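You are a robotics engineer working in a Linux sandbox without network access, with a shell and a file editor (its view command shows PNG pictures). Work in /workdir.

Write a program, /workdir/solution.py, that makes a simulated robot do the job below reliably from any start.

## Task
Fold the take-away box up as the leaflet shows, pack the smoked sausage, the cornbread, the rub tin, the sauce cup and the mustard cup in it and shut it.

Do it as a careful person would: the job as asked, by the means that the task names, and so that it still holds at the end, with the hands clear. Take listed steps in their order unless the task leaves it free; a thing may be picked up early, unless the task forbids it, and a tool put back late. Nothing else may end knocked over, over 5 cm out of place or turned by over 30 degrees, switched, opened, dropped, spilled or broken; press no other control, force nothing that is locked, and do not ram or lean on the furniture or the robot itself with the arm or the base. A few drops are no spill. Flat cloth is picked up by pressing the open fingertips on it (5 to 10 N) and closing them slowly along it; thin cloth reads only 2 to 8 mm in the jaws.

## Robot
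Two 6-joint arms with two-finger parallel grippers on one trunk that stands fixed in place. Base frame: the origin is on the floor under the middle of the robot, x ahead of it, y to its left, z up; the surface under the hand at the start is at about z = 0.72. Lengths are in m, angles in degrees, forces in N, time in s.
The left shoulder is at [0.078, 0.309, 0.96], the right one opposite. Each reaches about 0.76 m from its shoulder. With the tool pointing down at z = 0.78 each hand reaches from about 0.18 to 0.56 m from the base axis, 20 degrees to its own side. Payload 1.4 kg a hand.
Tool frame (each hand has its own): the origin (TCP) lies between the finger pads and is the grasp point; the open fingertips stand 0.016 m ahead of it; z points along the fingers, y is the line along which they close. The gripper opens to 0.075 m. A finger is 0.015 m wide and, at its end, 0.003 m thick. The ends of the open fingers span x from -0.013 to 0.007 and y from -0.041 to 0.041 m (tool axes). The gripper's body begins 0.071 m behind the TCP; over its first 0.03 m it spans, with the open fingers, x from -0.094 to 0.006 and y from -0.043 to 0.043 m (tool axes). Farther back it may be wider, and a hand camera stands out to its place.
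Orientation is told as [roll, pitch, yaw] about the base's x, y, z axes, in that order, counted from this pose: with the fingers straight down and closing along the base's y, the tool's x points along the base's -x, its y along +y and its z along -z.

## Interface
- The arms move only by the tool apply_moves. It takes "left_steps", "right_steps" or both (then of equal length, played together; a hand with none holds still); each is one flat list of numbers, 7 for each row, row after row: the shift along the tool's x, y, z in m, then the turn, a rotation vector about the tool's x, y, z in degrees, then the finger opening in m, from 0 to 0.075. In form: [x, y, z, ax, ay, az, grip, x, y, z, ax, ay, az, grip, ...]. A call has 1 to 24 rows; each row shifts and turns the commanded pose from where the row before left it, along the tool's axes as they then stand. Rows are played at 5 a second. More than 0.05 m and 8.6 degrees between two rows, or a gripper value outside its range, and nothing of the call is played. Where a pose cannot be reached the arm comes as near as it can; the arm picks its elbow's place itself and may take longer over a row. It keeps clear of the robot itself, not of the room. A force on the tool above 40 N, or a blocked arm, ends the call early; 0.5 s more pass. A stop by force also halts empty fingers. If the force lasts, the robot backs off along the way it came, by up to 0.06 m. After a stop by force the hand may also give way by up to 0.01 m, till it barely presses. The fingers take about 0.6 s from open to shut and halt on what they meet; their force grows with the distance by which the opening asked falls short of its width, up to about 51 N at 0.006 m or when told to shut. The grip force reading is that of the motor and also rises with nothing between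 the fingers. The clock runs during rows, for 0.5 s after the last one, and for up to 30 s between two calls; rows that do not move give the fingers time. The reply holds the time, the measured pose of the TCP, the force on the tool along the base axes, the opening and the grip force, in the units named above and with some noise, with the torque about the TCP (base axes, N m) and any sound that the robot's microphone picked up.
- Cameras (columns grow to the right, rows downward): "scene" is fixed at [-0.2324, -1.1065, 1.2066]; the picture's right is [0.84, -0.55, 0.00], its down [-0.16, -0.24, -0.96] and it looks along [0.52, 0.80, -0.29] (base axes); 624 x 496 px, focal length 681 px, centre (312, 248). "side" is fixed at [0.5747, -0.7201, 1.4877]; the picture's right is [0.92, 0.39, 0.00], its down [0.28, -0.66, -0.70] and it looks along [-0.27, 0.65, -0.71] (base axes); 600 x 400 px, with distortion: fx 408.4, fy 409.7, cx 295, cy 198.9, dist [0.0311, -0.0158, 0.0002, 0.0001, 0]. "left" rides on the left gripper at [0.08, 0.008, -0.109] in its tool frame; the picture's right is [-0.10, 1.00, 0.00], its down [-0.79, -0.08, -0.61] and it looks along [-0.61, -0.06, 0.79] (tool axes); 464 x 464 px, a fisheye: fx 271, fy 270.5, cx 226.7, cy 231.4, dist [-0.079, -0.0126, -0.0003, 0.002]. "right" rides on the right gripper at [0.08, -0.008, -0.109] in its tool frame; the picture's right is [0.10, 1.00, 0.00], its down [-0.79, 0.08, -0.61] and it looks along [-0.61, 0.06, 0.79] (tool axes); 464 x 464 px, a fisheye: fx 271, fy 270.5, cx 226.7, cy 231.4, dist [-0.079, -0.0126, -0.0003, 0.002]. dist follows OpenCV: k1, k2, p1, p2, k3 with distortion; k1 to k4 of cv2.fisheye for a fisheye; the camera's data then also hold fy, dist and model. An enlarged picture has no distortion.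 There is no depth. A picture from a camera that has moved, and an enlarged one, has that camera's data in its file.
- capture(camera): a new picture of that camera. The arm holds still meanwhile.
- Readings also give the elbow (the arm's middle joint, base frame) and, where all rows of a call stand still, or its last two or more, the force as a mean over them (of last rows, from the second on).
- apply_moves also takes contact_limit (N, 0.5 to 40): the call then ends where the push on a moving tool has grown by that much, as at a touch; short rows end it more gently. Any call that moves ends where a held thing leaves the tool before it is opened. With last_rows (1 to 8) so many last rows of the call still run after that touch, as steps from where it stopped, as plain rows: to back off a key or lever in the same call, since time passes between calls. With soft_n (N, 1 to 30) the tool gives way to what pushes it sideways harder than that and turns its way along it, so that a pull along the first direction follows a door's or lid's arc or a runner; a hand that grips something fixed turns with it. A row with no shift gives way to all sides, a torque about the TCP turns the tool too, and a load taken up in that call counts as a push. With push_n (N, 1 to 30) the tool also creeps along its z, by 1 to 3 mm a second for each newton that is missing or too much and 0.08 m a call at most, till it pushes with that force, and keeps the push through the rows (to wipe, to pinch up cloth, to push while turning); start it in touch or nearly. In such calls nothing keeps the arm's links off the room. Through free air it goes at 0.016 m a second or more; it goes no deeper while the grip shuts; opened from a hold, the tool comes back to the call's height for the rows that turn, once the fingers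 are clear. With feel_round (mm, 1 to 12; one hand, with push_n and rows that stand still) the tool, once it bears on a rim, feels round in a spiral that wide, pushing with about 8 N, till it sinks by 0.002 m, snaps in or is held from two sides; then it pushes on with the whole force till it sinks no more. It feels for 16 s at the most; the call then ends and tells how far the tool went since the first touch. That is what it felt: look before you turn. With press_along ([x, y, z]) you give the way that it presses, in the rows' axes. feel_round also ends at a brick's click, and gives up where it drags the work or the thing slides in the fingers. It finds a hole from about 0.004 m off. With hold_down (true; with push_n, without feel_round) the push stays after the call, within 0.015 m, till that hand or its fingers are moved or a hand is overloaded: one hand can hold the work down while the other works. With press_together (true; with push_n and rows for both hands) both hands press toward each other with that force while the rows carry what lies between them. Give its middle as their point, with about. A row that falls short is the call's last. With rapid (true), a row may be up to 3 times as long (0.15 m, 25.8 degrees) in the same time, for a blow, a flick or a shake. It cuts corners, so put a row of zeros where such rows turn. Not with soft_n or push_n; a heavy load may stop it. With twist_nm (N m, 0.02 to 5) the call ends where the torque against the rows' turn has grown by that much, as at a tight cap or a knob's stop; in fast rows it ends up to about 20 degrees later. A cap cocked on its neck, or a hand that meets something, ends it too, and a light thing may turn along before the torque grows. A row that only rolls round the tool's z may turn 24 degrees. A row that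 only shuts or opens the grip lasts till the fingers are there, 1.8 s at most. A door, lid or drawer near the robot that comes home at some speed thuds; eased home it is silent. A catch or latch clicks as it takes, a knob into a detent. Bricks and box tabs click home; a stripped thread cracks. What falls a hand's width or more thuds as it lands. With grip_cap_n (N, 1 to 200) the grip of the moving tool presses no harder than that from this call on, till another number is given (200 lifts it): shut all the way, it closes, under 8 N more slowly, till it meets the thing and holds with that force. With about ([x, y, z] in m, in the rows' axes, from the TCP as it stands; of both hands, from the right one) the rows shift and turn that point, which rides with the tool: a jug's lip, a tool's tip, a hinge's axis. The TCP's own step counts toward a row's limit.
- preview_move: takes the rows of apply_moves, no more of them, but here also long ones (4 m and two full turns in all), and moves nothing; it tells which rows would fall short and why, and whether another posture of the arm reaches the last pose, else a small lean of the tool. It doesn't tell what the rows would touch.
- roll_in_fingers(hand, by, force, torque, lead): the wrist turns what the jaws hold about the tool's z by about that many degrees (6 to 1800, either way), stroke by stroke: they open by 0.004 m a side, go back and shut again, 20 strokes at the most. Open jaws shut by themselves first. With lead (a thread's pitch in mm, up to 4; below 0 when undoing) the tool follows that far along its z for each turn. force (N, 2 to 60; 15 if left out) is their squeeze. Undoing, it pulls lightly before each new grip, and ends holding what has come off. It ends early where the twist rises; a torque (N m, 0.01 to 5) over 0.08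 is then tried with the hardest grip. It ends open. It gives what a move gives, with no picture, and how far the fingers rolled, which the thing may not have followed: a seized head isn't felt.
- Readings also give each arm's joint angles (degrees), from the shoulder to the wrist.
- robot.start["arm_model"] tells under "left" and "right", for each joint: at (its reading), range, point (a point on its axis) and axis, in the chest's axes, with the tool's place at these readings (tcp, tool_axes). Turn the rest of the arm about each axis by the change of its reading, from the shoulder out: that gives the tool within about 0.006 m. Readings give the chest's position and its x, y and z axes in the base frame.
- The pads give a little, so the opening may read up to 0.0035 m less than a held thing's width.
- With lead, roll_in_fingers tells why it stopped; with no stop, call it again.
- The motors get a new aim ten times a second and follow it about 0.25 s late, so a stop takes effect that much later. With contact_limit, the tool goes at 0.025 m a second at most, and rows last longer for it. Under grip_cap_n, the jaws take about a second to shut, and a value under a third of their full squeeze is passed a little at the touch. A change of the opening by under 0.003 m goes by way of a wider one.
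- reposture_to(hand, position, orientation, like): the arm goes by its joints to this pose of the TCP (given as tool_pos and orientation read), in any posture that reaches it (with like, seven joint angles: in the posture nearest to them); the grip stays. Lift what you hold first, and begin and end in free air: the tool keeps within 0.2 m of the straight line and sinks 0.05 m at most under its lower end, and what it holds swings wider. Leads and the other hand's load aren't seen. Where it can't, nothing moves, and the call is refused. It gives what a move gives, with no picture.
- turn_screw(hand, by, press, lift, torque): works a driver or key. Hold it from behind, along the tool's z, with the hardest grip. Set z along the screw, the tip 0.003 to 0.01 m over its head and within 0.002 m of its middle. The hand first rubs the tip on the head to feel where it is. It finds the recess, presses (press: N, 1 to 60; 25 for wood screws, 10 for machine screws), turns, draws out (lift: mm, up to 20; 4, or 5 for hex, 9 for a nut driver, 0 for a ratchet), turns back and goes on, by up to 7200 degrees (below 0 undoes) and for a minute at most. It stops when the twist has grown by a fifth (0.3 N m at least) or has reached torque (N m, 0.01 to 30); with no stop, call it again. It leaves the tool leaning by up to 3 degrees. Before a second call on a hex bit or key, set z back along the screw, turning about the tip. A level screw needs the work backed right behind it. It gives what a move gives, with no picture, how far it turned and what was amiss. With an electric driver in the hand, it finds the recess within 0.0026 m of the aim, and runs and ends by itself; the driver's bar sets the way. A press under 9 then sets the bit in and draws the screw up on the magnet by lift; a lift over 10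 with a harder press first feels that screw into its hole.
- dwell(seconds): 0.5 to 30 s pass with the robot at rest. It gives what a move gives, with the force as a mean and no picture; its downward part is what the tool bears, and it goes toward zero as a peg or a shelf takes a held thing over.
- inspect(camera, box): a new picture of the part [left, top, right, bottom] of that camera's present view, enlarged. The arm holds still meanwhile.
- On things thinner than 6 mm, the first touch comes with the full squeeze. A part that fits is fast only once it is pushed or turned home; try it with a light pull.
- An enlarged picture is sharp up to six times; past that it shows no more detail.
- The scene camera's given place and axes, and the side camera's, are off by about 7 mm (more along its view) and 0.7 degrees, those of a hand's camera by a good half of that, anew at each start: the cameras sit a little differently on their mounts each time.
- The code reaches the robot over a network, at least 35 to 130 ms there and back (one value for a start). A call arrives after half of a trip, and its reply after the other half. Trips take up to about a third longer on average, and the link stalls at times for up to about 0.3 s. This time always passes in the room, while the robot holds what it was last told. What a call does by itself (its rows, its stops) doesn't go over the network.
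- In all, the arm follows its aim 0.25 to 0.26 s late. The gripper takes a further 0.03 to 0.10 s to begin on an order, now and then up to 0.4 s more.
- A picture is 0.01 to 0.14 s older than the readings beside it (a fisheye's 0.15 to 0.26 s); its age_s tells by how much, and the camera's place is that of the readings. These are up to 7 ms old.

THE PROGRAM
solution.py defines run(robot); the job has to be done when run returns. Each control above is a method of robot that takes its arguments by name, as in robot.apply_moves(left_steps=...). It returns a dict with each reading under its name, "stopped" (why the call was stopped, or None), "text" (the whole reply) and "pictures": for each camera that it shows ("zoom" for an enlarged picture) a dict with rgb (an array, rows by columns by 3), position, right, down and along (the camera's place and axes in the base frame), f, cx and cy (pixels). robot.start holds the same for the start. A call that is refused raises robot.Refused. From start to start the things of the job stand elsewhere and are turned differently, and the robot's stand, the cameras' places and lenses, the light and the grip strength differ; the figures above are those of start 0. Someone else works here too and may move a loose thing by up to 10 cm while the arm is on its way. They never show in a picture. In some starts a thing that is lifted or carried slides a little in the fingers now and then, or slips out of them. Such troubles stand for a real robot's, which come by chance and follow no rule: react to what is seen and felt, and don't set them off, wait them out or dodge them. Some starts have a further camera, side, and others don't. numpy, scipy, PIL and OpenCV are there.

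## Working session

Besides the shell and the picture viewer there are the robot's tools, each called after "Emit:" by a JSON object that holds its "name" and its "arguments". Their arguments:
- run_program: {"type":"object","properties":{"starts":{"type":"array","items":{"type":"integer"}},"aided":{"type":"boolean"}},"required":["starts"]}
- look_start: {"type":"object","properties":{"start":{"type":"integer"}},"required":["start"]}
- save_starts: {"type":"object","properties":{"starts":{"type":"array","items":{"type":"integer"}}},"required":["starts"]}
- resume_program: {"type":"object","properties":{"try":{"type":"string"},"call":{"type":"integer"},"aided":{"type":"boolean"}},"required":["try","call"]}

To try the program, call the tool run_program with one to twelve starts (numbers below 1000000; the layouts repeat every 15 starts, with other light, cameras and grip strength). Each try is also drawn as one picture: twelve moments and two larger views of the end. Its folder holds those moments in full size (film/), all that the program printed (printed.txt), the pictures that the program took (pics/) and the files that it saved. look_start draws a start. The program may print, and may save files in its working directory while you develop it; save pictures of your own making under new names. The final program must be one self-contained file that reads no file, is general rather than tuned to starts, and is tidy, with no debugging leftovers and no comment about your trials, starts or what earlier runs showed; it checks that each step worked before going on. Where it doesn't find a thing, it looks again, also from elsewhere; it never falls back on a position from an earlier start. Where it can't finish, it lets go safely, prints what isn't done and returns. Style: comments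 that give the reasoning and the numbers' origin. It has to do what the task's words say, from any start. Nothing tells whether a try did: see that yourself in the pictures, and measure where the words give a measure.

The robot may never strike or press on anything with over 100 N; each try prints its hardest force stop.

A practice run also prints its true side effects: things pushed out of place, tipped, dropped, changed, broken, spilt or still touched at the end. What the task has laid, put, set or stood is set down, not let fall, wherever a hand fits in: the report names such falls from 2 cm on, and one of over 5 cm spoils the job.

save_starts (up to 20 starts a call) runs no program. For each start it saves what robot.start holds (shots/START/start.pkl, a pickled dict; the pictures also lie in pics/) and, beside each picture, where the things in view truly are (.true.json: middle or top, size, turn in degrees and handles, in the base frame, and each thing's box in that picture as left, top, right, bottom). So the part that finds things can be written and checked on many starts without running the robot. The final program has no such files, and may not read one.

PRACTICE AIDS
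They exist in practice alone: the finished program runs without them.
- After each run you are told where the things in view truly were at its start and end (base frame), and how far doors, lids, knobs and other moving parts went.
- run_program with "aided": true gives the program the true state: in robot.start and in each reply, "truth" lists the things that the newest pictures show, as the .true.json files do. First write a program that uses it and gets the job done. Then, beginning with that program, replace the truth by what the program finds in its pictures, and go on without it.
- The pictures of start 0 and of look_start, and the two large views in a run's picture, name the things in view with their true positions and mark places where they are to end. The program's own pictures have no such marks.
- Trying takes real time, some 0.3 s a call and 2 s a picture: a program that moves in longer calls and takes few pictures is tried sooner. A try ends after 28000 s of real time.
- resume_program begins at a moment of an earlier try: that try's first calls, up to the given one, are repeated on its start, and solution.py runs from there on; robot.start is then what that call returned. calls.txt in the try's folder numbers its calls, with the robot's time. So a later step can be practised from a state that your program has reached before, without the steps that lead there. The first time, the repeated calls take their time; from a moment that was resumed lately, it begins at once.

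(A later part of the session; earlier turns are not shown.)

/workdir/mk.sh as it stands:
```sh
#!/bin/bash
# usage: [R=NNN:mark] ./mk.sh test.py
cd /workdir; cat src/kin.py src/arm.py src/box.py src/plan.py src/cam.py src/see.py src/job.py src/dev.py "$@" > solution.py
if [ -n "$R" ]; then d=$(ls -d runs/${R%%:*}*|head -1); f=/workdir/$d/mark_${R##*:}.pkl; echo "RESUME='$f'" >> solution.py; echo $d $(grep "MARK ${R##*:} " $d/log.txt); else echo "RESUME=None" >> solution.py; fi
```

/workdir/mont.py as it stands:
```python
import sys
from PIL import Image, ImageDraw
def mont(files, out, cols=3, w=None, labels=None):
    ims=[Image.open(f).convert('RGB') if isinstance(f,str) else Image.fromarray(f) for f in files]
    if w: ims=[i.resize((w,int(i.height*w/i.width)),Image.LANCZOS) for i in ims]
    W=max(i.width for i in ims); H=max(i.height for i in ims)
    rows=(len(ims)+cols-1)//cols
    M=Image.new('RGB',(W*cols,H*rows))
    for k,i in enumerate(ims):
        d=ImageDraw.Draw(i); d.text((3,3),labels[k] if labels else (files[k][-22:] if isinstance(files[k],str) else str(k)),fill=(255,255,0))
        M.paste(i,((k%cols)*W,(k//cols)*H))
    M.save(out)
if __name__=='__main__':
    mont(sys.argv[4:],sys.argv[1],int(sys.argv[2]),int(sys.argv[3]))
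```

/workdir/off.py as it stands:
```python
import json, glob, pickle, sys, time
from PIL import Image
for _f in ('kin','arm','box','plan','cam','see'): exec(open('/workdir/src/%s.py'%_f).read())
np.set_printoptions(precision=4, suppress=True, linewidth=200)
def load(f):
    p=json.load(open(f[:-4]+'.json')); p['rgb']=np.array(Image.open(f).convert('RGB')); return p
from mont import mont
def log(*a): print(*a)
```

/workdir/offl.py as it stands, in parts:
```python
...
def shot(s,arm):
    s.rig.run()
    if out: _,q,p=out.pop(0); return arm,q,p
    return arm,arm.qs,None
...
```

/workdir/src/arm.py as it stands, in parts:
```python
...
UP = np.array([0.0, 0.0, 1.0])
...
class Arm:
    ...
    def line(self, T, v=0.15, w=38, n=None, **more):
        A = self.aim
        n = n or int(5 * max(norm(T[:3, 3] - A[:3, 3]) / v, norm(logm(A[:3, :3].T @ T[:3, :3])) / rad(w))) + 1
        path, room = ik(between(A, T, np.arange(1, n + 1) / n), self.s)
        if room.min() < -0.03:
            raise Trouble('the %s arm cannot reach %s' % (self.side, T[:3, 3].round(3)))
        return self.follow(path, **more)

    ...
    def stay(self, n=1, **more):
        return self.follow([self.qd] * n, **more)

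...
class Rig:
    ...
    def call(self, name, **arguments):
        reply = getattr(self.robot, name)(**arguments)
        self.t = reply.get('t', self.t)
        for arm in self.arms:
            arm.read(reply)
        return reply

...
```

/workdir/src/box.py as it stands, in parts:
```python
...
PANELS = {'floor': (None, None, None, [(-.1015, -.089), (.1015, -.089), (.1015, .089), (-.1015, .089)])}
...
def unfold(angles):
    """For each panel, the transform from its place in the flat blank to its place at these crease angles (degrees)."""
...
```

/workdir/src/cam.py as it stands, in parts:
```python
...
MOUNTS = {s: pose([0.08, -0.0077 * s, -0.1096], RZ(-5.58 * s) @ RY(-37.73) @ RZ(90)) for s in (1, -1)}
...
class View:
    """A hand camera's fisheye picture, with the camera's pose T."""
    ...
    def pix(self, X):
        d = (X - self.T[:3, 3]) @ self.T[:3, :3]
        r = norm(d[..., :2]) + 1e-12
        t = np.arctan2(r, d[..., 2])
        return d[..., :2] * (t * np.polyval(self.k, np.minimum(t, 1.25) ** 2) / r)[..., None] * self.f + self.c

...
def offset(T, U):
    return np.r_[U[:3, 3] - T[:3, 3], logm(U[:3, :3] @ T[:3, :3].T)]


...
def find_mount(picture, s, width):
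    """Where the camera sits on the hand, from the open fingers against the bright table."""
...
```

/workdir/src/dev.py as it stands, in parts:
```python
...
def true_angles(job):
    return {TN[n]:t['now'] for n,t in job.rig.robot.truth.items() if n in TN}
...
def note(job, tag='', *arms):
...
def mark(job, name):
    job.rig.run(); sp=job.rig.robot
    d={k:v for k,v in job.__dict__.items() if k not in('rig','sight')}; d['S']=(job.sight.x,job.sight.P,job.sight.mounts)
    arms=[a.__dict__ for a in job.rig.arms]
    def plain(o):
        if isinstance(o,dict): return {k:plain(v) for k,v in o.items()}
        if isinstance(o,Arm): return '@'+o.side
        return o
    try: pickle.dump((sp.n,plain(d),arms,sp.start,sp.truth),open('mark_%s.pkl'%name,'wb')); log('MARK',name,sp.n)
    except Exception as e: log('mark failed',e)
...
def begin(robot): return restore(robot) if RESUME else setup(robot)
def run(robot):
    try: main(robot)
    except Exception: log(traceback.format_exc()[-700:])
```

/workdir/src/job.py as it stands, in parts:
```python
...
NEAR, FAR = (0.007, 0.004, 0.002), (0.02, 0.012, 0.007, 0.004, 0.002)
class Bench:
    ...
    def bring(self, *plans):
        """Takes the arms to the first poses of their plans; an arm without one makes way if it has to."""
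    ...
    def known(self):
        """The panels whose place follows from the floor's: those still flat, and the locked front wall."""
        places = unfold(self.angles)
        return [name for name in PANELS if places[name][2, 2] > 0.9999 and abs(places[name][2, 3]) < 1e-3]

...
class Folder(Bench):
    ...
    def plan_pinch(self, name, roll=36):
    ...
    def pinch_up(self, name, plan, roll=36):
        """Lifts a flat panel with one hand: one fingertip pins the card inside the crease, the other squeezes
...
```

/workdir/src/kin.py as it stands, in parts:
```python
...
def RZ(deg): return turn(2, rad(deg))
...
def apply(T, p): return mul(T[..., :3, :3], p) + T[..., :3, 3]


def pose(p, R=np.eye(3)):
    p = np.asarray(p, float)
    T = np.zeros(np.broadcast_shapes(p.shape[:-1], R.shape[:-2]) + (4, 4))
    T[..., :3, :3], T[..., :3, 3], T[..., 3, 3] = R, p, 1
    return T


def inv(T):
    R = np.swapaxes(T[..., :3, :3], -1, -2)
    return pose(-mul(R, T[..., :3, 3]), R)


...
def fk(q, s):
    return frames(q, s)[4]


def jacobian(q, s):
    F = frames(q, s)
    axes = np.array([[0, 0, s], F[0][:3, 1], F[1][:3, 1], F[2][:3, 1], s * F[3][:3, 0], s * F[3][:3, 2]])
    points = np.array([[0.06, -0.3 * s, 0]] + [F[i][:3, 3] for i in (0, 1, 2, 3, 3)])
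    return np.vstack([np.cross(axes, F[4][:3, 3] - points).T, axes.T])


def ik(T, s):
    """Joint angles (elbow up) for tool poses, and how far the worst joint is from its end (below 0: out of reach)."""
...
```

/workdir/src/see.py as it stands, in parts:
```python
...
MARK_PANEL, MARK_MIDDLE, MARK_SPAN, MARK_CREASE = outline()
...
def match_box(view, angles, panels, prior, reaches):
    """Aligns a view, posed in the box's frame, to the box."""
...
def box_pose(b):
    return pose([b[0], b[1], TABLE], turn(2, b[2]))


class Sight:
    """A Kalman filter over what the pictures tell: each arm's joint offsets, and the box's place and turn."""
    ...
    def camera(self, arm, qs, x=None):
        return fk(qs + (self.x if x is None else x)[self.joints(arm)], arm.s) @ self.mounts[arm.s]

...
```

Emit:
{"name": "run_program", "arguments": {"starts": [20,22,23,16], "aided": true}}

```text
start 20: the program ran to its end; ended at 183 s after 96 calls; force stops 0; side effects: none; picture: runs/038_start20/film.png
truly, at the start (base frame, m): take-away box middle [0.45, -0.016, 0.721], turned -175.0 degrees; smoked sausage middle [0.361, 0.318, 0.739], turned 168.0 degrees; take-away box inside top [0.45, -0.018, 0.723], turned -175.0 degrees; cornbread middle [0.479, 0.293, 0.741], turned 78.0 degrees; rub tin middle [0.501, -0.447, 0.739], turned -97.0 degrees; sauce cup middle [0.332, -0.426, 0.742], turned -97.0 degrees; mustard cup middle [0.416, -0.437, 0.742], turned -97.0 degrees; take-away box right lid wing middle [0.352, -0.255, 0.721], turned to 0.0 degrees (shut 90.0, open 0.0); take-away box right back ear middle [0.332, -0.142, 0.721], turned to 0.0 degrees (shut 90.0, open 0.0); take-away box right front ear middle [0.313, 0.087, 0.721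], turned to -0.0 degrees (shut 90.0, open 0.0); take-away box lid middle [0.469, -0.242, 0.721], turned to 0.0 degrees (shut 90.0, open 0.0); take-away box back wall middle [0.46, -0.132, 0.721], turned to -0.0 degrees (shut 90.0, open 0.0); take-away box right side middle [0.322, -0.027, 0.721], turned to 0.0 degrees (shut 90.0, open 0.0); take-away box lid flap middle [0.478, -0.347, 0.721], turned to 0.0 degrees (shut 90.0, open 0.0); take-away box front wall middle [0.44, 0.099, 0.721], turned to -0.0 degrees (shut 90.0, open 0.0); take-away box wall top middle [0.438, 0.129, 0.721], turned to -0.0 degrees (shut 90.0, open 0.0)
truly, at the end (base frame, m): take-away box middle [0.404, -0.017, 0.721], turned 179.0 degrees; smoked sausage middle [0.361, 0.318, 0.739], turned 168.0 degrees; take-away box inside top [0.404, -0.019, 0.723], turned 179.0 degrees; cornbread middle [0.479, 0.293, 0.741], turned 78.0 degrees; rub tin middle [0.501, -0.447, 0.739], turned -97.0 degrees; sauce cup middle [0.332, -0.426, 0.742], turned -97.0 degrees; mustard cup middle [0.416, -0.437, 0.742], turned -97.0 degrees; take-away box left side middle [0.532, -0.019, 0.727], turned to 11.0 degrees (shut 90.0, open 0.0); take-away box left back ear middle [0.529, -0.134, 0.727], turned to 0.4 degrees (shut 90.0, open 0.0); take-away box left front ear middle [0.534, 0.096, 0.727], turned to 0.1 degrees (shut 90.0, open 0.0); take-away box back wall middle [0.402, -0.133, 0.721], turned to 0.0 degrees (shut 90.0, open 0.0); take-away box front wall middle [0.406, 0.099, 0.722], turned to 0.0 degrees (shut 90.0, open 0.0); take-away box wall top middle [0.407, 0.129, 0.722], turned to -0.0 degrees (shut 90.0, open 0.0); take-away box right side middle [0.304, -0.015, 0.748], turned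 to 93.9 degrees (shut 90.0, open 0.0); take-away box left lid wing middle [0.517, -0.249, 0.722], turned to 0.1 degrees (shut 90.0, open 0.0); take-away box inner wall middle [0.407, 0.158, 0.722], turned to -0.0 degrees (shut 90.0, open 0.0)
truly, parts that move: take-away box right lid wing turns from 90 (shut) to 0 (open) degrees: 0 at the start, 0 to 0.1 on the way, 0.1 at the end; take-away box right back ear turns from 90 (shut) to 0 (open) degrees: 0 at the start, -76.8 to 0.1 on the way, -42.8 at the end; take-away box right front ear turns from 90 (shut) to 0 (open) degrees: -0 at the start, -76.9 to -0 on the way, -42.7 at the end; take-away box lid turns from 90 (shut) to 0 (open) degrees: 0 at the start, 0 to 0 on the way, 0 at the end; take-away box back wall turns from 90 (shut) to 0 (open) degrees: -0 at the start, -0.1 to 0.1 on the way, 0 at the end; take-away box right side turns from 90 (shut) to 0 (open) degrees: 0 at the start, 0 to 160.5 on the way, 93.9 at the end; take-away box lid flap turns from 90 (shut) to 0 (open) degrees: 0 at the start, 0 to 0 on the way, 0 at the end; take-away box front wall turns from 90 (shut) to 0 (open) degrees: -0 at the start, -0 to 0.1 on the way, 0 at the end

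start 22: the program ran to its end; ended at 231 s after 121 calls; force stops 0; side effects: none; picture: runs/038_start22/film.png
truly, at the start (base frame, m): take-away box middle [0.418, -0.008, 0.721], turned -179.0 degrees; smoked sausage middle [0.302, 0.27, 0.739], turned -102.0 degrees; take-away box inside top [0.418, -0.009, 0.723], turned -179.0 degrees; cornbread middle [0.327, 0.388, 0.741], turned 168.0 degrees; rub tin middle [0.532, -0.447, 0.739], turned -91.0 degrees; sauce cup middle [0.362, -0.442, 0.742], turned -91.0 degrees; mustard cup middle [0.447, -0.445, 0.742], turned -91.0 degrees; take-away box right front ear middle [0.287, 0.104, 0.721], turned to -0.0 degrees (shut 90.0, open 0.0); take-away box right side middle [0.289, -0.011, 0.721], turned to 0.0 degrees (shut 90.0, open 0.0); take-away box front wall middle [0.415, 0.108, 0.721], turned to -0.0 degrees (shut 90.0, open 0.0); take-away box wall top middle [0.414, 0.138, 0.721], turned to -0.0 degrees (shut 90.0, open 0.0); take-away box inner wall middle [0.414, 0.167, 0.721], turned to -0.0 degrees (shut 90.0, open 0.0); sauce board middle [0.447, -0.445, 0.724], turned -91.0 degrees; take-away box right back ear middle [0.292, -0.126, 0.721], turned to 0.0 degrees (shut 90.0, open 0.0); take-away box left front ear middle [0.543, 0.11, 0.721], turned to -0.0 degrees (shut 90.0, open 0.0); take-away box back wall middle [0.42, -0.123, 0.721], turned to -0.0 degrees (shut 90.0, open 0.0)
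truly, at the end (base frame, m): take-away box middle [0.273, 0.0, 0.722], turned 156.0 degrees; smoked sausage middle [0.308, 0.284, 0.739], turned -102.0 degrees; take-away box inside top [0.273, -0.002, 0.723], turned 156.0 degrees; cornbread middle [0.333, 0.401, 0.741], turned 168.0 degrees; rub tin middle [0.532, -0.447, 0.739], turned -91.0 degrees; sauce cup middle [0.362, -0.442, 0.742], turned -91.0 degrees; mustard cup middle [0.447, -0.445, 0.742], turned -91.0 degrees; take-away box left side middle [0.375, -0.046, 0.746], turned to 67.1 degrees (shut 90.0, open 0.0); take-away box left front ear middle [0.423, 0.058, 0.746], turned to -1.5 degrees (shut 90.0, open 0.0); take-away box left back ear middle [0.328, -0.151, 0.746], turned to -1.2 degrees (shut 90.0, open 0.0); take-away box front wall middle [0.321, 0.105, 0.722], turned to -0.0 degrees (shut 90.0, open 0.0); take-away box wall top middle [0.333, 0.132, 0.722], turned to 0.0 degrees (shut 90.0, open 0.0); take-away box inner wall middle [0.345, 0.159, 0.722], turned to -0.0 degrees (shut 90.0, open 0.0); take-away box right side middle [0.182, 0.041, 0.748], turned to 92.9 degrees (shut 90.0, open 0.0); leaflet middle [0.703, -0.141, 0.853], turned -101.0 degrees; take-away box back wall middle [0.226, -0.106, 0.721], turned to 0.0 degrees (shut 90.0, open 0.0)
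truly, parts that move: take-away box right front ear turns from 90 (shut) to 0 (open) degrees: -0 at the start, -73.5 to -0 on the way, -40.2 at the end; take-away box right side turns from 90 (shut) to 0 (open) degrees: 0 at the start, 0 to 159.4 on the way, 92.9 at the end; take-away box front wall turns from 90 (shut) to 0 (open) degrees: -0 at the start, -0 to 0.4 on the way, -0 at the end; take-away box wall top turns from 90 (shut) to 0 (open) degrees: -0 at the start, -0 to -0 on the way, 0 at the end; take-away box inner wall turns from 90 (shut) to 0 (open) degrees: -0 at the start, -0 to -0 on the way, -0 at the end; take-away box right back ear turns from 90 (shut) to 0 (open) degrees: 0 at the start, -73.4 to 0.1 on the way, -40.4 at the end; take-away box left front ear turns from 90 (shut) to 0 (open) degrees: -0 at the start, -14.4 to 0.3 on the way, -1.5 at the end; take-away box back wall turns from 90 (shut) to 0 (open) degrees: -0 at the start, -0.6 to 0.1 on the way, 0 at the end

start 23: the program ran to its end; ended at 205 s after 107 calls; force stops 0; side effects: none; picture: runs/038_start23/film.png
truly, at the start (base frame, m): take-away box middle [0.479, 0.031, 0.721], turned -174.0 degrees; smoked sausage middle [0.518, 0.46, 0.739], turned 69.0 degrees; take-away box inside top [0.48, 0.029, 0.723], turned -174.0 degrees; cornbread middle [0.476, 0.348, 0.741], turned -21.0 degrees; rub tin middle [0.554, -0.443, 0.739], turned -91.0 degrees; sauce cup middle [0.384, -0.441, 0.742], turned -91.0 degrees; mustard cup middle [0.469, -0.442, 0.742], turned -91.0 degrees; take-away box right front ear middle [0.34, 0.131, 0.721], turned to -0.0 degrees (shut 90.0, open 0.0); take-away box right side middle [0.352, 0.017, 0.721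], turned to 0.0 degrees (shut 90.0, open 0.0); sauce board middle [0.469, -0.442, 0.724], turned -91.0 degrees; take-away box front wall middle [0.467, 0.146, 0.721], turned to -0.0 degrees (shut 90.0, open 0.0); take-away box wall top middle [0.464, 0.175, 0.721], turned to -0.0 degrees (shut 90.0, open 0.0); take-away box inner wall middle [0.461, 0.205, 0.721], turned to -0.0 degrees (shut 90.0, open 0.0); take-away box right back ear middle [0.364, -0.097, 0.721], turned to 0.0 degrees (shut 90.0, open 0.0); take-away box back wall middle [0.492, -0.085, 0.721], turned to -0.0 degrees (shut 90.0, open 0.0); take-away box left front ear middle [0.595, 0.158, 0.721], turned to -0.0 degrees (shut 90.0, open 0.0)
truly, at the end (base frame, m): take-away box middle [0.294, 0.031, 0.722], turned -152.0 degrees; smoked sausage middle [0.518, 0.46, 0.739], turned 69.0 degrees; take-away box inside top [0.295, 0.03, 0.723], turned -152.0 degrees; cornbread middle [0.476, 0.348, 0.741], turned -21.0 degrees; rub tin middle [0.554, -0.443, 0.739], turned -91.0 degrees; sauce cup middle [0.384, -0.441, 0.742], turned -91.0 degrees; mustard cup middle [0.469, -0.442, 0.742], turned -91.0 degrees; take-away box left side middle [0.389, 0.082, 0.747], turned to 75.9 degrees (shut 90.0, open 0.0); take-away box left back ear middle [0.443, -0.02, 0.747], turned to -0.9 degrees (shut 90.0, open 0.0); take-away box back wall middle [0.348, -0.071, 0.722], turned to -0.0 degrees (shut 90.0, open 0.0); take-away box left front ear middle [0.336, 0.184, 0.747], turned to -0.2 degrees (shut 90.0, open 0.0); take-away box left lid wing middle [0.505, -0.117, 0.722], turned to 0.0 degrees (shut 90.0, open 0.0); take-away box right side middle [0.204, -0.016, 0.748], turned to 90.5 degrees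 (shut 90.0, open 0.0); take-away box lid middle [0.399, -0.169, 0.721], turned to 0.0 degrees (shut 90.0, open 0.0); take-away box right back ear middle [0.241, -0.121, 0.748], turned to -33.4 degrees (shut 90.0, open 0.0); take-away box front wall middle [0.24, 0.134, 0.722], turned to 0.0 degrees (shut 90.0, open 0.0)
truly, parts that move: take-away box right front ear turns from 90 (shut) to 0 (open) degrees: -0 at the start, -68.2 to 0.1 on the way, -33.5 at the end; take-away box right side turns from 90 (shut) to 0 (open) degrees: 0 at the start, 0 to 157.9 on the way, 90.5 at the end; take-away box front wall turns from 90 (shut) to 0 (open) degrees: -0 at the start, -0 to 0.1 on the way, 0 at the end; take-away box wall top turns from 90 (shut) to 0 (open) degrees: -0 at the start, -0 to -0 on the way, 0 at the end; take-away box inner wall turns from 90 (shut) to 0 (open) degrees: -0 at the start, -0 to -0 on the way, -0 at the end; take-away box right back ear turns from 90 (shut) to 0 (open) degrees: 0 at the start, -68.2 to 0 on the way, -33.4 at the end; take-away box back wall turns from 90 (shut) to 0 (open) degrees: -0 at the start, -0.2 to 0.7 on the way, -0 at the end; take-away box left front ear turns from 90 (shut) to 0 (open) degrees: -0 at the start, -12.8 to 0.1 on the way, -0.2 at the end

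start 16: the program ran to its end; ended at 106 s after 60 calls; force stops 0; side effects: none; picture: runs/038_start16/film.png
truly, at the start (base frame, m): take-away box middle [0.479, -0.01, 0.721], turned -180.0 degrees; smoked sausage middle [0.478, 0.383, 0.739], turned -154.0 degrees; take-away box inside top [0.479, -0.012, 0.723], turned -180.0 degrees; cornbread middle [0.586, 0.436, 0.741], turned 116.0 degrees; rub tin middle [0.491, -0.441, 0.739], turned -93.0 degrees; sauce cup middle [0.321, -0.432, 0.742], turned -93.0 degrees; mustard cup middle [0.406, -0.436, 0.742], turned -93.0 degrees; take-away box right back ear middle [0.352, -0.126, 0.721], turned to 0.0 degrees (shut 90.0, open 0.0); take-away box right lid wing middle [0.362, -0.241, 0.721], turned to 0.0 degrees (shut 90.0, open 0.0); take-away box back wall middle [0.48, -0.126, 0.721], turned to -0.0 degrees (shut 90.0, open 0.0); take-away box lid middle [0.48, -0.237, 0.721], turned to 0.0 degrees (shut 90.0, open 0.0); take-away box right side middle [0.351, -0.011, 0.721], turned to 0.0 degrees (shut 90.0, open 0.0); take-away box lid flap middle [0.481, -0.343, 0.721], turned to 0.0 degrees (shut 90.0, open 0.0); serving board middle [0.519, 0.403, 0.725], turned 116.0 degrees; take-away box left lid wing middle [0.598, -0.24, 0.721], turned to 0.0 degrees (shut 90.0, open 0.0); take-away box left back ear middle [0.608, -0.125, 0.721], turned to 0.0 degrees (shut 90.0, open 0.0)
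truly, at the end (base frame, m): take-away box middle [0.392, -0.007, 0.722], turned 178.0 degrees; smoked sausage middle [0.478, 0.383, 0.739], turned -154.0 degrees; take-away box inside top [0.392, -0.009, 0.723], turned 178.0 degrees; cornbread middle [0.586, 0.436, 0.741], turned 116.0 degrees; rub tin middle [0.491, -0.441, 0.739], turned -93.0 degrees; sauce cup middle [0.321, -0.432, 0.742], turned -93.0 degrees; mustard cup middle [0.406, -0.436, 0.742], turned -93.0 degrees; take-away box left side middle [0.52, -0.012, 0.722], turned to 0.1 degrees (shut 90.0, open 0.0); take-away box left front ear middle [0.524, 0.103, 0.722], turned to 0.0 degrees (shut 90.0, open 0.0); take-away box front wall middle [0.396, 0.108, 0.722], turned to -0.0 degrees (shut 90.0, open 0.0); take-away box left back ear middle [0.516, -0.127, 0.722], turned to 0.3 degrees (shut 90.0, open 0.0); take-away box wall top middle [0.397, 0.138, 0.722], turned to -0.0 degrees (shut 90.0, open 0.0); take-away box inner wall middle [0.398, 0.167, 0.722], turned to -0.0 degrees (shut 90.0, open 0.0); take-away box back wall middle [0.388, -0.123, 0.722], turned to -0.0 degrees (shut 90.0, open 0.0); take-away box right side middle [0.291, -0.004, 0.748], turned to 92.2 degrees (shut 90.0, open 0.0); take-away box lid flap middle [0.381, -0.34, 0.722], turned to 0.0 degrees (shut 90.0, open 0.0)
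truly, parts that move: take-away box right back ear turns from 90 (shut) to 0 (open) degrees: 0 at the start, -69.1 to 0.1 on the way, -35.9 at the end; take-away box right lid wing turns from 90 (shut) to 0 (open) degrees: 0 at the start, 0 to 0.1 on the way, 0 at the end; take-away box back wall turns from 90 (shut) to 0 (open) degrees: -0 at the start, -0 to 0.1 on the way, -0 at the end; take-away box lid turns from 90 (shut) to 0 (open) degrees: 0 at the start, -0.1 to 0 on the way, -0.1 at the end; take-away box right side turns from 90 (shut) to 0 (open) degrees: 0 at the start, 0 to 158.2 on the way, 92.2 at the end; take-away box lid flap turns from 90 (shut) to 0 (open) degrees: 0 at the start, 0 to 0 on the way, 0 at the end; take-away box left lid wing turns from 90 (shut) to 0 (open) degrees: 0 at the start, 0 to 0 on the way, 0 at the end; take-away box left back ear turns from 90 (shut) to 0 (open) degrees: 0 at the start, 0 to 0.3 on the way, 0.3 at the end
```

```bash
cd /workdir; cat runs/038_start20/log.txt | cut -c1-200 | head -130
```

```text
  look r 112 0.98 [-7. -3.  3.] [-0.3  0.7  0.6]
  look l 116 0.78 [ 12. -11.  -4.] [-1.7 -2.3  0.5]
  look l 41 0.91 [-3.  7.  3.] [ 0.8  0.1 -0.1]
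  look l 40 0.91 [-2.  7.  1.] [ 0.6  0.  -0.1]
8 t8 survey [ 0.438 -0.013  3.239] [-0.5 -0.9  1.5  2.4 -0.9  0.1  0.5 -0.4 -0.3  2.3  0.1  0.3] |  
PLAN pinch side+ 0.27 [('l', 0.18)]
  look l 84 0.82 [-5. -4.  2.] [-0.4  0.1  1.4]
14 t28 shut l 163,-0,7/108,-0,9 e 9,-0,8 F 2,-0,23 w56 g8 |  | dB 7,-1 0
15 t32 rolled l 143,2,38/107,1,12 e 3,1,8 F 0,-2,17 w45 g0 | side+=11 
  look l 75 0.85 [-3.  2. -3.] [-0.2 -0.3 -1.7]
18 t34 measure side+ |  
PLAN pinch side+ 0.16 [('l', 0.16)]
24 t46 shut l 162,-1,4/112,-1,5 e 10,-1,5 F 1,0,21 w51 g12 |  | dB 6,-1 1
25 t49 rolled l 149,1,35/109,1,7 e 6,1,6 F 2,-1,18 w49 g10 | side+=49 
  look l 70 0.80 [-5.  0. -1.] [-0.  -0.1 -0.3]
29 t56 measure side+ | side+=24 
PLAN fold side+ 1.80 [('r', 1.44), ('l', 0.02)]
  look l 66 0.81 [ 0. -7. -1.] [0.2 0.1 0.2]
  look r 37 0.90 [ 4.  7. -1.] [ 0.3 -0.3  0.8]
34 t68 measure side+ |  
37 t72 ready r 168,39,8 e 4,4,-1 F 5,3,8 w0 g40 l -11,-9,-0/-48,-74,-0 e 1,1,-3 F -3,1,21 w74 g0 |  
38 t75 end felt 141 r 73,34,31 e 4,-1,5 F 9,2,16 w0 g40 l -12,-9,0/-48,-74,0 e 1,1,-3 F -2,1,20 w74 g0 | side+=142 backE+=-13 frontE+=-13 
39 t76 more felt 146 r 72,34,27 e 6,-1,7 F 9,3,19 w0 g39 | side+=148 backE+=-28 frontE+=-28 
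40 t77 more felt 151 r 70,33,24 e 6,-2,6 F 8,2,19 w0 g40 | side+=154 backE+=-51 frontE+=-51 
41 t85 dwell felt 157 r 68,33,20 e 3,-2,2 F 7,3,17 w0 g39 | side+=160 backE+=-77 frontE+=-77 
44 t89 measure side+ | side+=95 backE+=-43 frontE+=-43 
45 t89 measure side+ |  
mark failed Can't pickle <class '<run_path>.View'>: import of module '<run_path>' failed
PLAN drag 0.09 [('l', 0.01)]
  look l 75 0.96 [-8.  5.  1.] [0.2 0.2 2. ]
54 t101 slid l 135,-13,31 e -0,-3,-1 F 0,0,-2 w2 g51 |  | dB 39,-3 -7
  look l 73 0.96 [-2.  5. -0.] [ 0.1 -0.  -0.1]
mark failed Can't pickle <class '<run_path>.View'>: import of module '<run_path>' failed
PLAN pinch side- 0.47 [('r', 0.33)]
  look r 62 0.93 [ 2. 12.  3.] [ 0.1 -0.1 -2.5]
63 t119 shut r -160,26,8/-98,26,11 e -2,-4,10 F 2,0,17 w62 g9 |  | dB -2,-0 0
64 t123 rolled r -135,25,38/-94,26,10 e 7,-4,6 F 3,-1,18 w50 g0 |  
  look r 40 0.66 [ -4. -18.  -4.] [-0.  -0.   3.4]
67 t127 measure side- |  
PLAN pinch side- 0.67 [('r', 0.64)]
  look r 37 0.69 [ 10.  -7. -10.] [ 0.9 -0.9  3.4]
73 t138 shut r -163,-5,9/-98,-5,12 e -3,-5,10 F -0,1,16 w66 g10 |  | dB -3,-1 0
74 t142 rolled r -132,-2,34/-95,-1,10 e 8,-2,2 F 3,1,19 w45 g0 |  
  look r 31 0.65 [ -6. -22.  -2.] [-0.   0.   4.3]
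77 t145 measure side- |  
PLAN pinch side- 0.64 [('r', 0.64)]
  look r 43 0.90 [  9. -16.  -4.] [ 0.1 -0.1  4. ]
83 t157 shut r -159,-3,5/-102,-2,8 e -4,-3,7 F -2,-1,16 w57 g11 |  | dB -6,-0 -1
STOP stopped in row 15 (right hand): the arm was blocked (hand on something outside); the commanded pose is now the measured one [('right', array([ 0.1,  5.5,  3.3, 10.8, -0.4,  1.1]), np.float64(0.12
TROUBLE a move fell short: stopped in row 15 (right hand): the arm was blocked (hand on something outside); the commanded pose is now the measured one
  look r 11 0.52 [-5. -2. -6.] [ 0.8 -0.4  0.8]
86 t163 measure floor | side-=6 | dB 2,0 0
PLAN pinch side- 0.77 [('r', 0.64)]
  look r 13 0.50 [-6. -3. -1.] [0.1 0.1 0.7]
92 t176 shut r -160,-4,4/-98,-3,8 e -2,-4,6 F -0,-1,15 w62 g10 |  | dB -4,-0 0
93 t180 rolled r -135,-3,31/-99,-2,6 e 5,-3,-0 F 0,0,16 w44 g0 | side-=11 | dB 5,1 1
  look r 14 0.56 [-11.  -6.  -1.] [0.  0.1 0.8]
96 t183 measure side- |  | dB 2,0 0
 "solution.py", line 1258, in main
    steps[i]()
    ~~~~~~~~^^
  File "solution.py", line 1255, in <lambda>
    steps=[lambda:crease('side+',150,85),lambda:drag(pose([.385,job.B[1,3],.72],RZ(180))),lambda:crease('side-',150,85)]+[lambda n=n:ear(n) for n in ('front ear+','front ear-','back ear+','back ear-')
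                                                                                                 ~~~~~~^^^^^^^^^^^^^^^^
  File "solution.py", line 1246, in crease
    up(job,name); safe(job,lambda:job.fold(name,*go(job,'fold '+name,job.plan_fold(name,end)),end))
    ~~^^^^^^^^^^
  File "solution.py", line 1241, in up
    raise Trouble('no lift '+name)
<run_path>.Trouble: no lift side-
```

```bash
cd /workdir; cat >> off.py <<'E'
def looks(d):
    out=[]; f=open(glob.glob('/workdir/runs/%s*/looks.pkl'%d)[0],'rb')
    while True:
        try: out.append(pickle.load(f))
        except EOFError: return out
class A_:
    def __init__(s,side): s.side=side; s.s=1 if side=='right' else -1
ARMS=(A_('left'),A_('right'))
def sight(l):
    S=Sight(ARMS); S.x,S.P,S.mounts=l['x0'],l['P0'].copy(),l['mounts']; return S,ARMS[l['side']=='right']
def flat(angles):
    P=unfold(angles); return [n for n in PANELS if P[n][2,2]>.9999 and abs(P[n][2,3])<1e-3]
def draw(l,x=None,angles=None,z=1.3):
    S,a=sight(l); x=l['x'] if x is None else x; angles=l['angles'] if angles is None else angles
    v=View(l['pic'],inv(box_pose(x[12:]))@S.camera(a,l['qs'],x)); im=np.float32(l['pic']['rgb']); m=np.median(im[v.warm>0],0) if v.warm.any() else 128
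    im=cv2.resize(np.uint8(np.clip((im-m)*2.2+[170,150,125],0,255)),None,fx=z,fy=z)
    for n,T in unfold(angles).items():
        k=MARK_PANEL==n
        for uv in v.pix(apply(T,MARK_MIDDLE[k])): cv2.circle(im,tuple(np.int32((uv+.5)*z)),1,(255,0,0) if n in flat(angles) else (0,0,255),-1)
    return im[:int(350*z)]
E
python - <<'E'
from off import *
L=looks('038_start20'); print([(l['n'],l['side'][0],int(l['count'])) for l in L])
s=[L[i] for i in (5,6,7,13,15,16)]
mont([draw(l) for l in s],'tmp/a.png',3,labels=['%d %s %d %.2f'%(l['n'],l['side'],l['count'],l['share']) for l in s])
E
```

```text
[(8, 'r', 112), (8, 'l', 116), (8, 'l', 41), (8, 'r', 134), (8, 'l', 112), (8, 'l', 40), (10, 'l', 84), (18, 'l', 75), (20, 'l', 69), (29, 'l', 70), (32, 'l', 66), (34, 'r', 37), (44, 'r', 59), (45, 'l', 72), (48, 'l', 75), (56, 'l', 73), (59, 'r', 62), (67, 'r', 40), (69, 'r', 37), (77, 'r', 31), (79, 'r', 43), (86, 'r', 11), (88, 'r', 13), (96, 'r', 14)]
```

View /workdir/tmp/a.png

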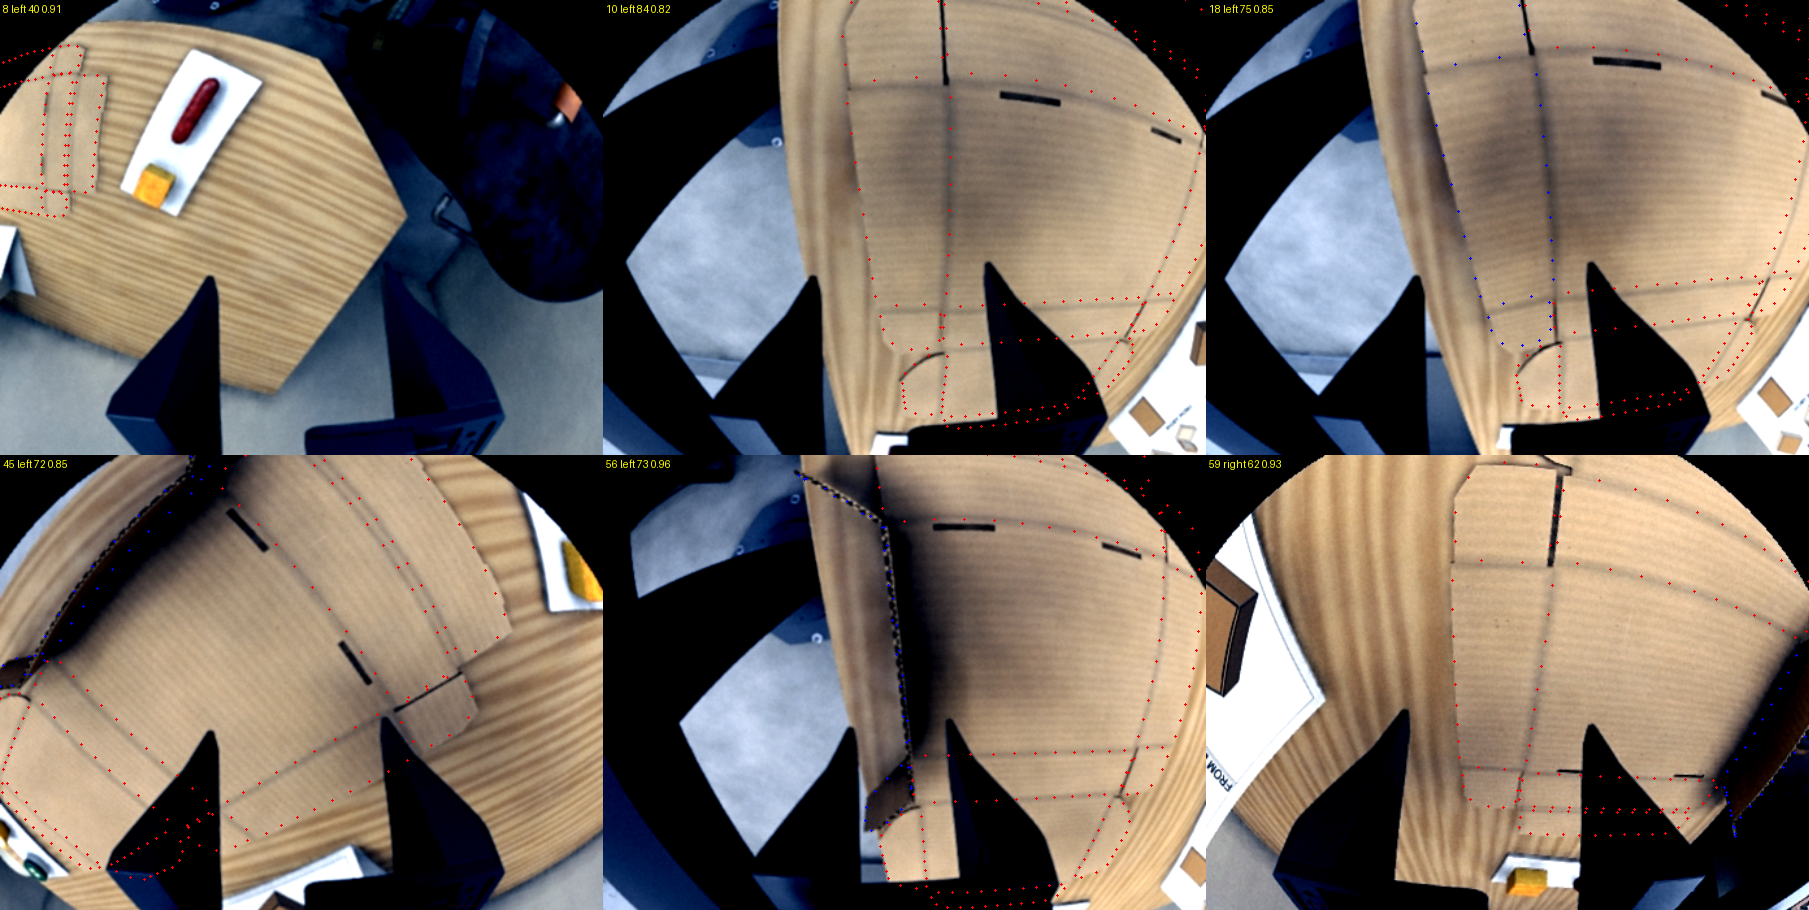

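```bash
cd /workdir; python - <<'E'
from off import *
L=looks('038_start20')
print(L[6]['pic'].keys())
for l in L[6:]:
    S,a=sight(l); p=l['pic']; T=pose(p['position'],Rot.from_matrix(np.array([p['right'],p['down'],p['along']]).T).as_matrix())
    d=offset(fk(l['qs'],a.s)@MOUNTS[a.s],T)
    v=View(p,inv(box_pose(l['x'][12:]))@S.camera(a,l['qs'],l['x'])); _,n,sh=match_box(v,l['angles'],flat(l['angles']),np.diag([.02]*3+[.05]*3)**2,(.02,.012,.007,.004,.002))
    b=l['truth']['box']; B=pose([*b['centre'][:2],.72],RZ(b['yaw'])); q=ik(B@v.T@inv(S.mounts[a.s]),a.s)[0]
    print(l['n'],l['side'][0],'age %.2f'%p['age_s'],(d[:3]*1e3).round(1),np.degrees(d[3:]).round(1),n,'%.2f'%sh,'off',np.degrees(q-l['qs']).round(1),'q',np.degrees(l['qs']).round())
E
sed -n 8,20p runs/038_start20/calls.txt | cut -c1-150
```

```text
dict_keys(['position', 'right', 'down', 'along', 'f', 'cx', 'cy', 'fy', 'dist', 'model', 'age_s', 'rgb'])
10 l age 0.18 [ 1.8 -0.6 -1. ] [-0.3 -0.  -0.5] 87 0.84 off [-2.7  0.7 -2.5  6.2 -0.3 -0.7] q [ 54.  38.  93.  36.  85. -30.]
18 l age 0.20 [ 0.2 -0.4  0.6] [-0.  -0.2  0.2] 76 0.85 off [-2.6  1.6 -2.   4.9 -1.9 -3.4] q [ 54.  39.  93.  35.  84. -32.]
20 l age 0.21 [-0.2 -0.9  0.8] [-0.2 -0.2  0. ] 71 0.83 off [-2.6  1.8 -1.8  4.  -1.4 -3.7] q [ 54.  38.  95.  34.  85. -30.]
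29 l age 0.18 [ 0.4 -0.5  0.9] [-0.  -0.3  0.1] 70 0.80 off [-2.4  1.9 -2.4  4.8 -1.5 -2.5] q [ 55.  37.  95.  34.  84. -29.]
32 l age 0.20 [ 0.2  0.3 -0.3] [0.3 0.2 0.2] 65 0.79 off [ -1.6   5.8 -10.5   8.   -0.9  -1.4] q [33. 65. 39. 72. 91. 10.]
34 r age 0.23 [-0.2  0.9 -0.8] [0.  0.2 0.3] 37 0.90 off [-1.3  0.5 -0.8  3.  -0.3 -1.6] q [ 50.   8. 139.   9.  84. -39.]
44 r age 0.24 [-1.5  1.1  0.4] [-0.   0.1 -0.1] 59 0.95 off [-0.9  0.7 -1.   2.9 -0.3 -1. ] q [ 44.  11. 129.  15.  82. -43.]
45 l age 0.21 [0.7 1.4 0.7] [ 0.3  0.1 -0.1] 71 0.84 off [ -1.4   8.8 -15.9  10.8  -0.8  -1.7] q [33. 70. 30. 76. 91.  8.]
48 l age 0.19 [-0.2 -1.2 -0.4] [-0.3  0.2 -0.7] 76 0.95 off [-2.5  3.  -5.3  5.3 -0.5 -0.4] q [ 53.  53.  64.  63.  87. -30.]
56 l age 0.19 [0.9 0.3 1. ] [-0.1  0.3 -0.3] 73 0.95 off [-2.3  2.3 -3.2  4.3 -1.  -2.8] q [ 57.  43.  80.  56.  86. -34.]
59 r age 0.23 [-0.5  2.6 -1. ] [0.1 0.3 0.6] 61 0.90 off [-2.2  1.2 -4.   5.4  0.3  1.5] q [ 30.  66.  42.  63.  79. -59.]
67 r age 0.21 [-1.3 -0.3 -1.3] [-0.1  0.7  0.1] 48 0.83 off [-0.5  4.1 -7.1  3.2  0.1 -0.7] q [ 30.  71.  33.  68.  79. -61.]
69 r age 0.22 [1.3 1.5 1.3] [ 0.9 -0.4 -0.3] 41 0.79 off [-0.1 -0.3  4.  -0.5  2.2 -0.4] q [ 30.  66.  45.  57.  70. -61.]
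77 r age 0.24 [-1.  -0.2 -1.8] [-0.1  0.5  0.1] 38 0.81 off [-0.3  2.5 -4.4  1.2  0.3 -1. ] q [ 30.  64.  45.  55.  69. -60.]
79 r age 0.23 [-0.1  0.  -1. ] [0.1 0.2 0.1] 38 0.79 off [ 0.3 -3.3  7.5 -4.8  1.1 -0.5] q [ 30.  64.  45.  56.  69. -60.]
86 r age 0.24 [-0.9  1.2  1. ] [-0.3  0.1  0.1] 15 0.68 off [ 0.2  1.3  4.4 -5.5  1.7  1.7] q [ 36.  38. 103.  -7.  89. -61.]
88 r age 0.23 [-1.5 -0.8 -1.4] [ 0.1  0.6 -0.3] 16 0.64 off [  0.9  -7.6  14.  -10.4   4.1   1.7] q [ 28.  64.  47.  54.  69. -58.]
96 r age 0.22 [-1.2 -0.1 -2. ] [-0.   0.7  0.1] 17 0.71 off [  0.2 -11.8  21.9 -17.4   1.9   1. ] q [ 28.  64.  47.  54.  69. -58.]
8 8.2 s capture
9 17.3 s apply_moves
10 17.4 s capture
11 18.4 s apply_moves
12 19.1 s apply_moves
13 19.9 s apply_moves
14 27.5 s apply_moves
15 31.5 s apply_moves
16 32.7 s apply_moves
17 34.5 s apply_moves
18 34.5 s capture
19 35.5 s apply_moves
20 35.5 s capture
```

```bash
cd /workdir; python - <<'E'
from off import *
L=looks('038_start20')
s=[L[i] for i in (17,18,21)]
mont([draw(l) for l in s],'tmp/a.png',3,labels=['%d %s %d %.2f'%(l['n'],l['side'],l['count'],l['share']) for l in s])
for l in L[6:8]+L[16:19]:
    S,a=sight(l); M,g=find_mount(l['pic'],a.s,.075); print(l['n'],g,(offset(S.mounts[a.s],M)*1e3).round(1), np.sqrt(np.diag(S.P))[12:].round(4), l['truth']['box']['centre'],l['truth']['box']['yaw'],l['x'][12:])
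E
```

```text
10 1.0 [ 0.1 -0.1 -0.1 -0.3 -0.3 -0. ] [0.0021 0.0025 0.0108] [0.45, -0.016, 0.721] -175.0 [ 0.4346 -0.0154  3.2242]
18 1.0 [ 0.3 -0.  -0.3 -0.4 -0.3 -0. ] [0.0024 0.0027 0.0112] [0.444, -0.016, 0.721] -175.0 [ 0.4295 -0.0105  3.2502]
59 1.0 [-0.   0.   0.1  0.1 -0.4  0. ] [0.0025 0.0026 0.0117] [0.398, -0.017, 0.722] 179.0 [ 0.3835 -0.0079  3.1811]
67 1.0 [ 0.4 -0.1 -0.3  0.3 -1.4 -1.5] [0.0023 0.0024 0.0113] [0.401, -0.017, 0.721] 179.0 [ 0.3811 -0.0165  3.1262]
69 1.0 [ 0.3 -0.2 -0.5  0.2 -0.1 -1.3] [0.003  0.0032 0.0154] [0.401, -0.017, 0.721] 179.0 [ 0.3901 -0.0087  3.1233]
```

View /workdir/tmp/a.png

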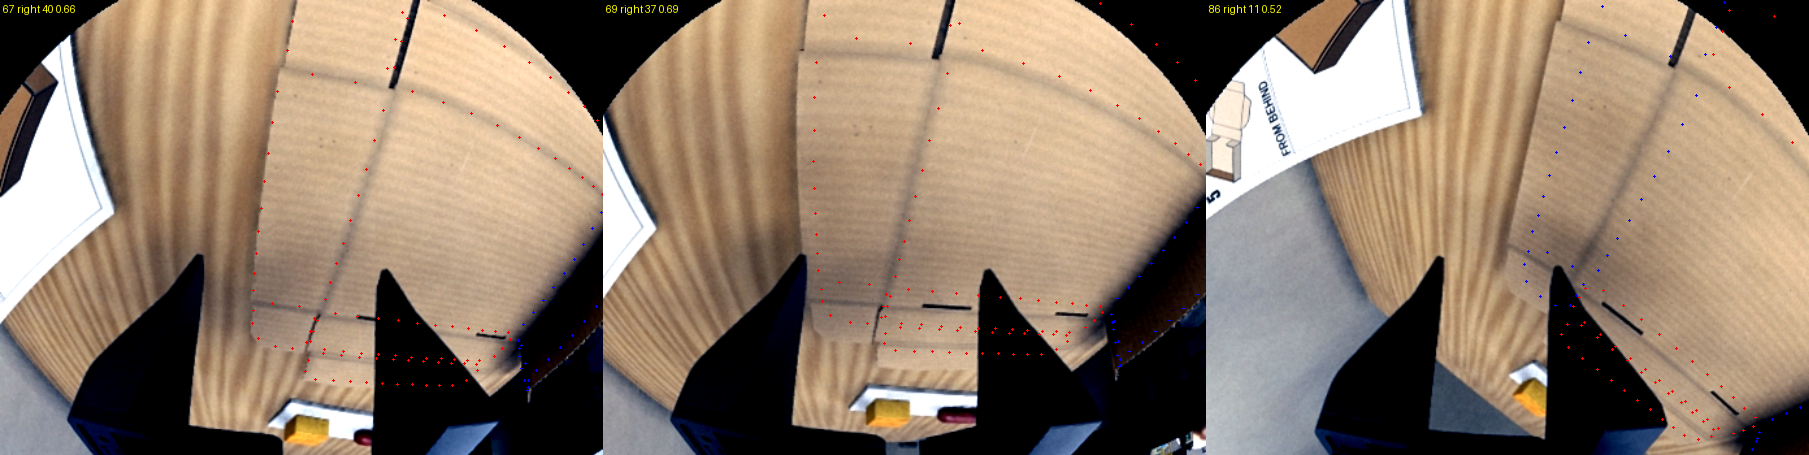

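```bash
cd /workdir; sed -i "s/if k not in('rig','sight')/if k not in('rig','sight','views')/" src/dev.py
cat > t15.py <<'E'
def main(robot):
    job,rig,L,R=begin(robot); S=job.sight; B0=job.B.copy(); x=S.x.copy()
    def probe(arm,tag,n=2):
        for i in range(n):
            if i: rig.call('dwell',seconds=1.0)
            rig.run(); q0=arm.qr; _,qs,p=job.shot(arm); T0=inv(B0)@S.camera(arm,arm.qr,x); v=View(p,T0)
            _,c,sh=match_box(v,job.angles,job.known(),np.diag([.02]*3+[.05]*3)**2,FAR); M=inv(S.mounts[arm.s]); d=offset(T0@M,v.T@M)
            dq=np.linalg.solve(jacobian(arm.q,arm.s),np.r_[B0[:3,:3]@d[:3],B0[:3,:3]@d[3:]])
            job.note('%s %d %.2f d %s %s dq %s lead %s moved %.1f'%(tag,c,sh,(d[:3]*1e3).round(1),np.degrees(d[3:]).round(1),np.degrees(dq).round(1),np.degrees(arm.qc-arm.qr).round(1),np.degrees(np.abs(arm.qr-q0).max())))
    plan=job.plan_pinch('side+')[1]; arm=plan.arm; job.bring(plan); probe(arm,'hover',3); T=job.B@plan.T[0]
    for name,D in (('z',pose([0,0,-.04])),('spin+',pose([0,0,0],RZ(0))),('spin-',None)):
        U=D@T if name=='z' else T@pose([0,0,0],RZ(25 if name=='spin+' else -25))
        arm.line(U).line(T); probe(arm,name)
    P=pose([.05,0,0])@job.B@plan.T[1]
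    arm.line(pose(.01*UP)@P).line(P,v=.04).stay(3,push=-15*UP).stay(2); rig.run(); job.note('press',arm); probe(arm,'pressed',1); arm.stay(2,push=np.zeros(3)).line(T); probe(arm,'after press')
    job.look=lambda a:None; job.measure=lambda a,n:job.angles.update(true_angles(job))
    job.pinch_up('side+',plan); probe(arm,'after pinch'); arm.line(T@pose([0,0,-.03],RZ(25))).line(T); probe(arm,'wiggled')
E
./mk.sh t15.py
```

```text
(no output)
```

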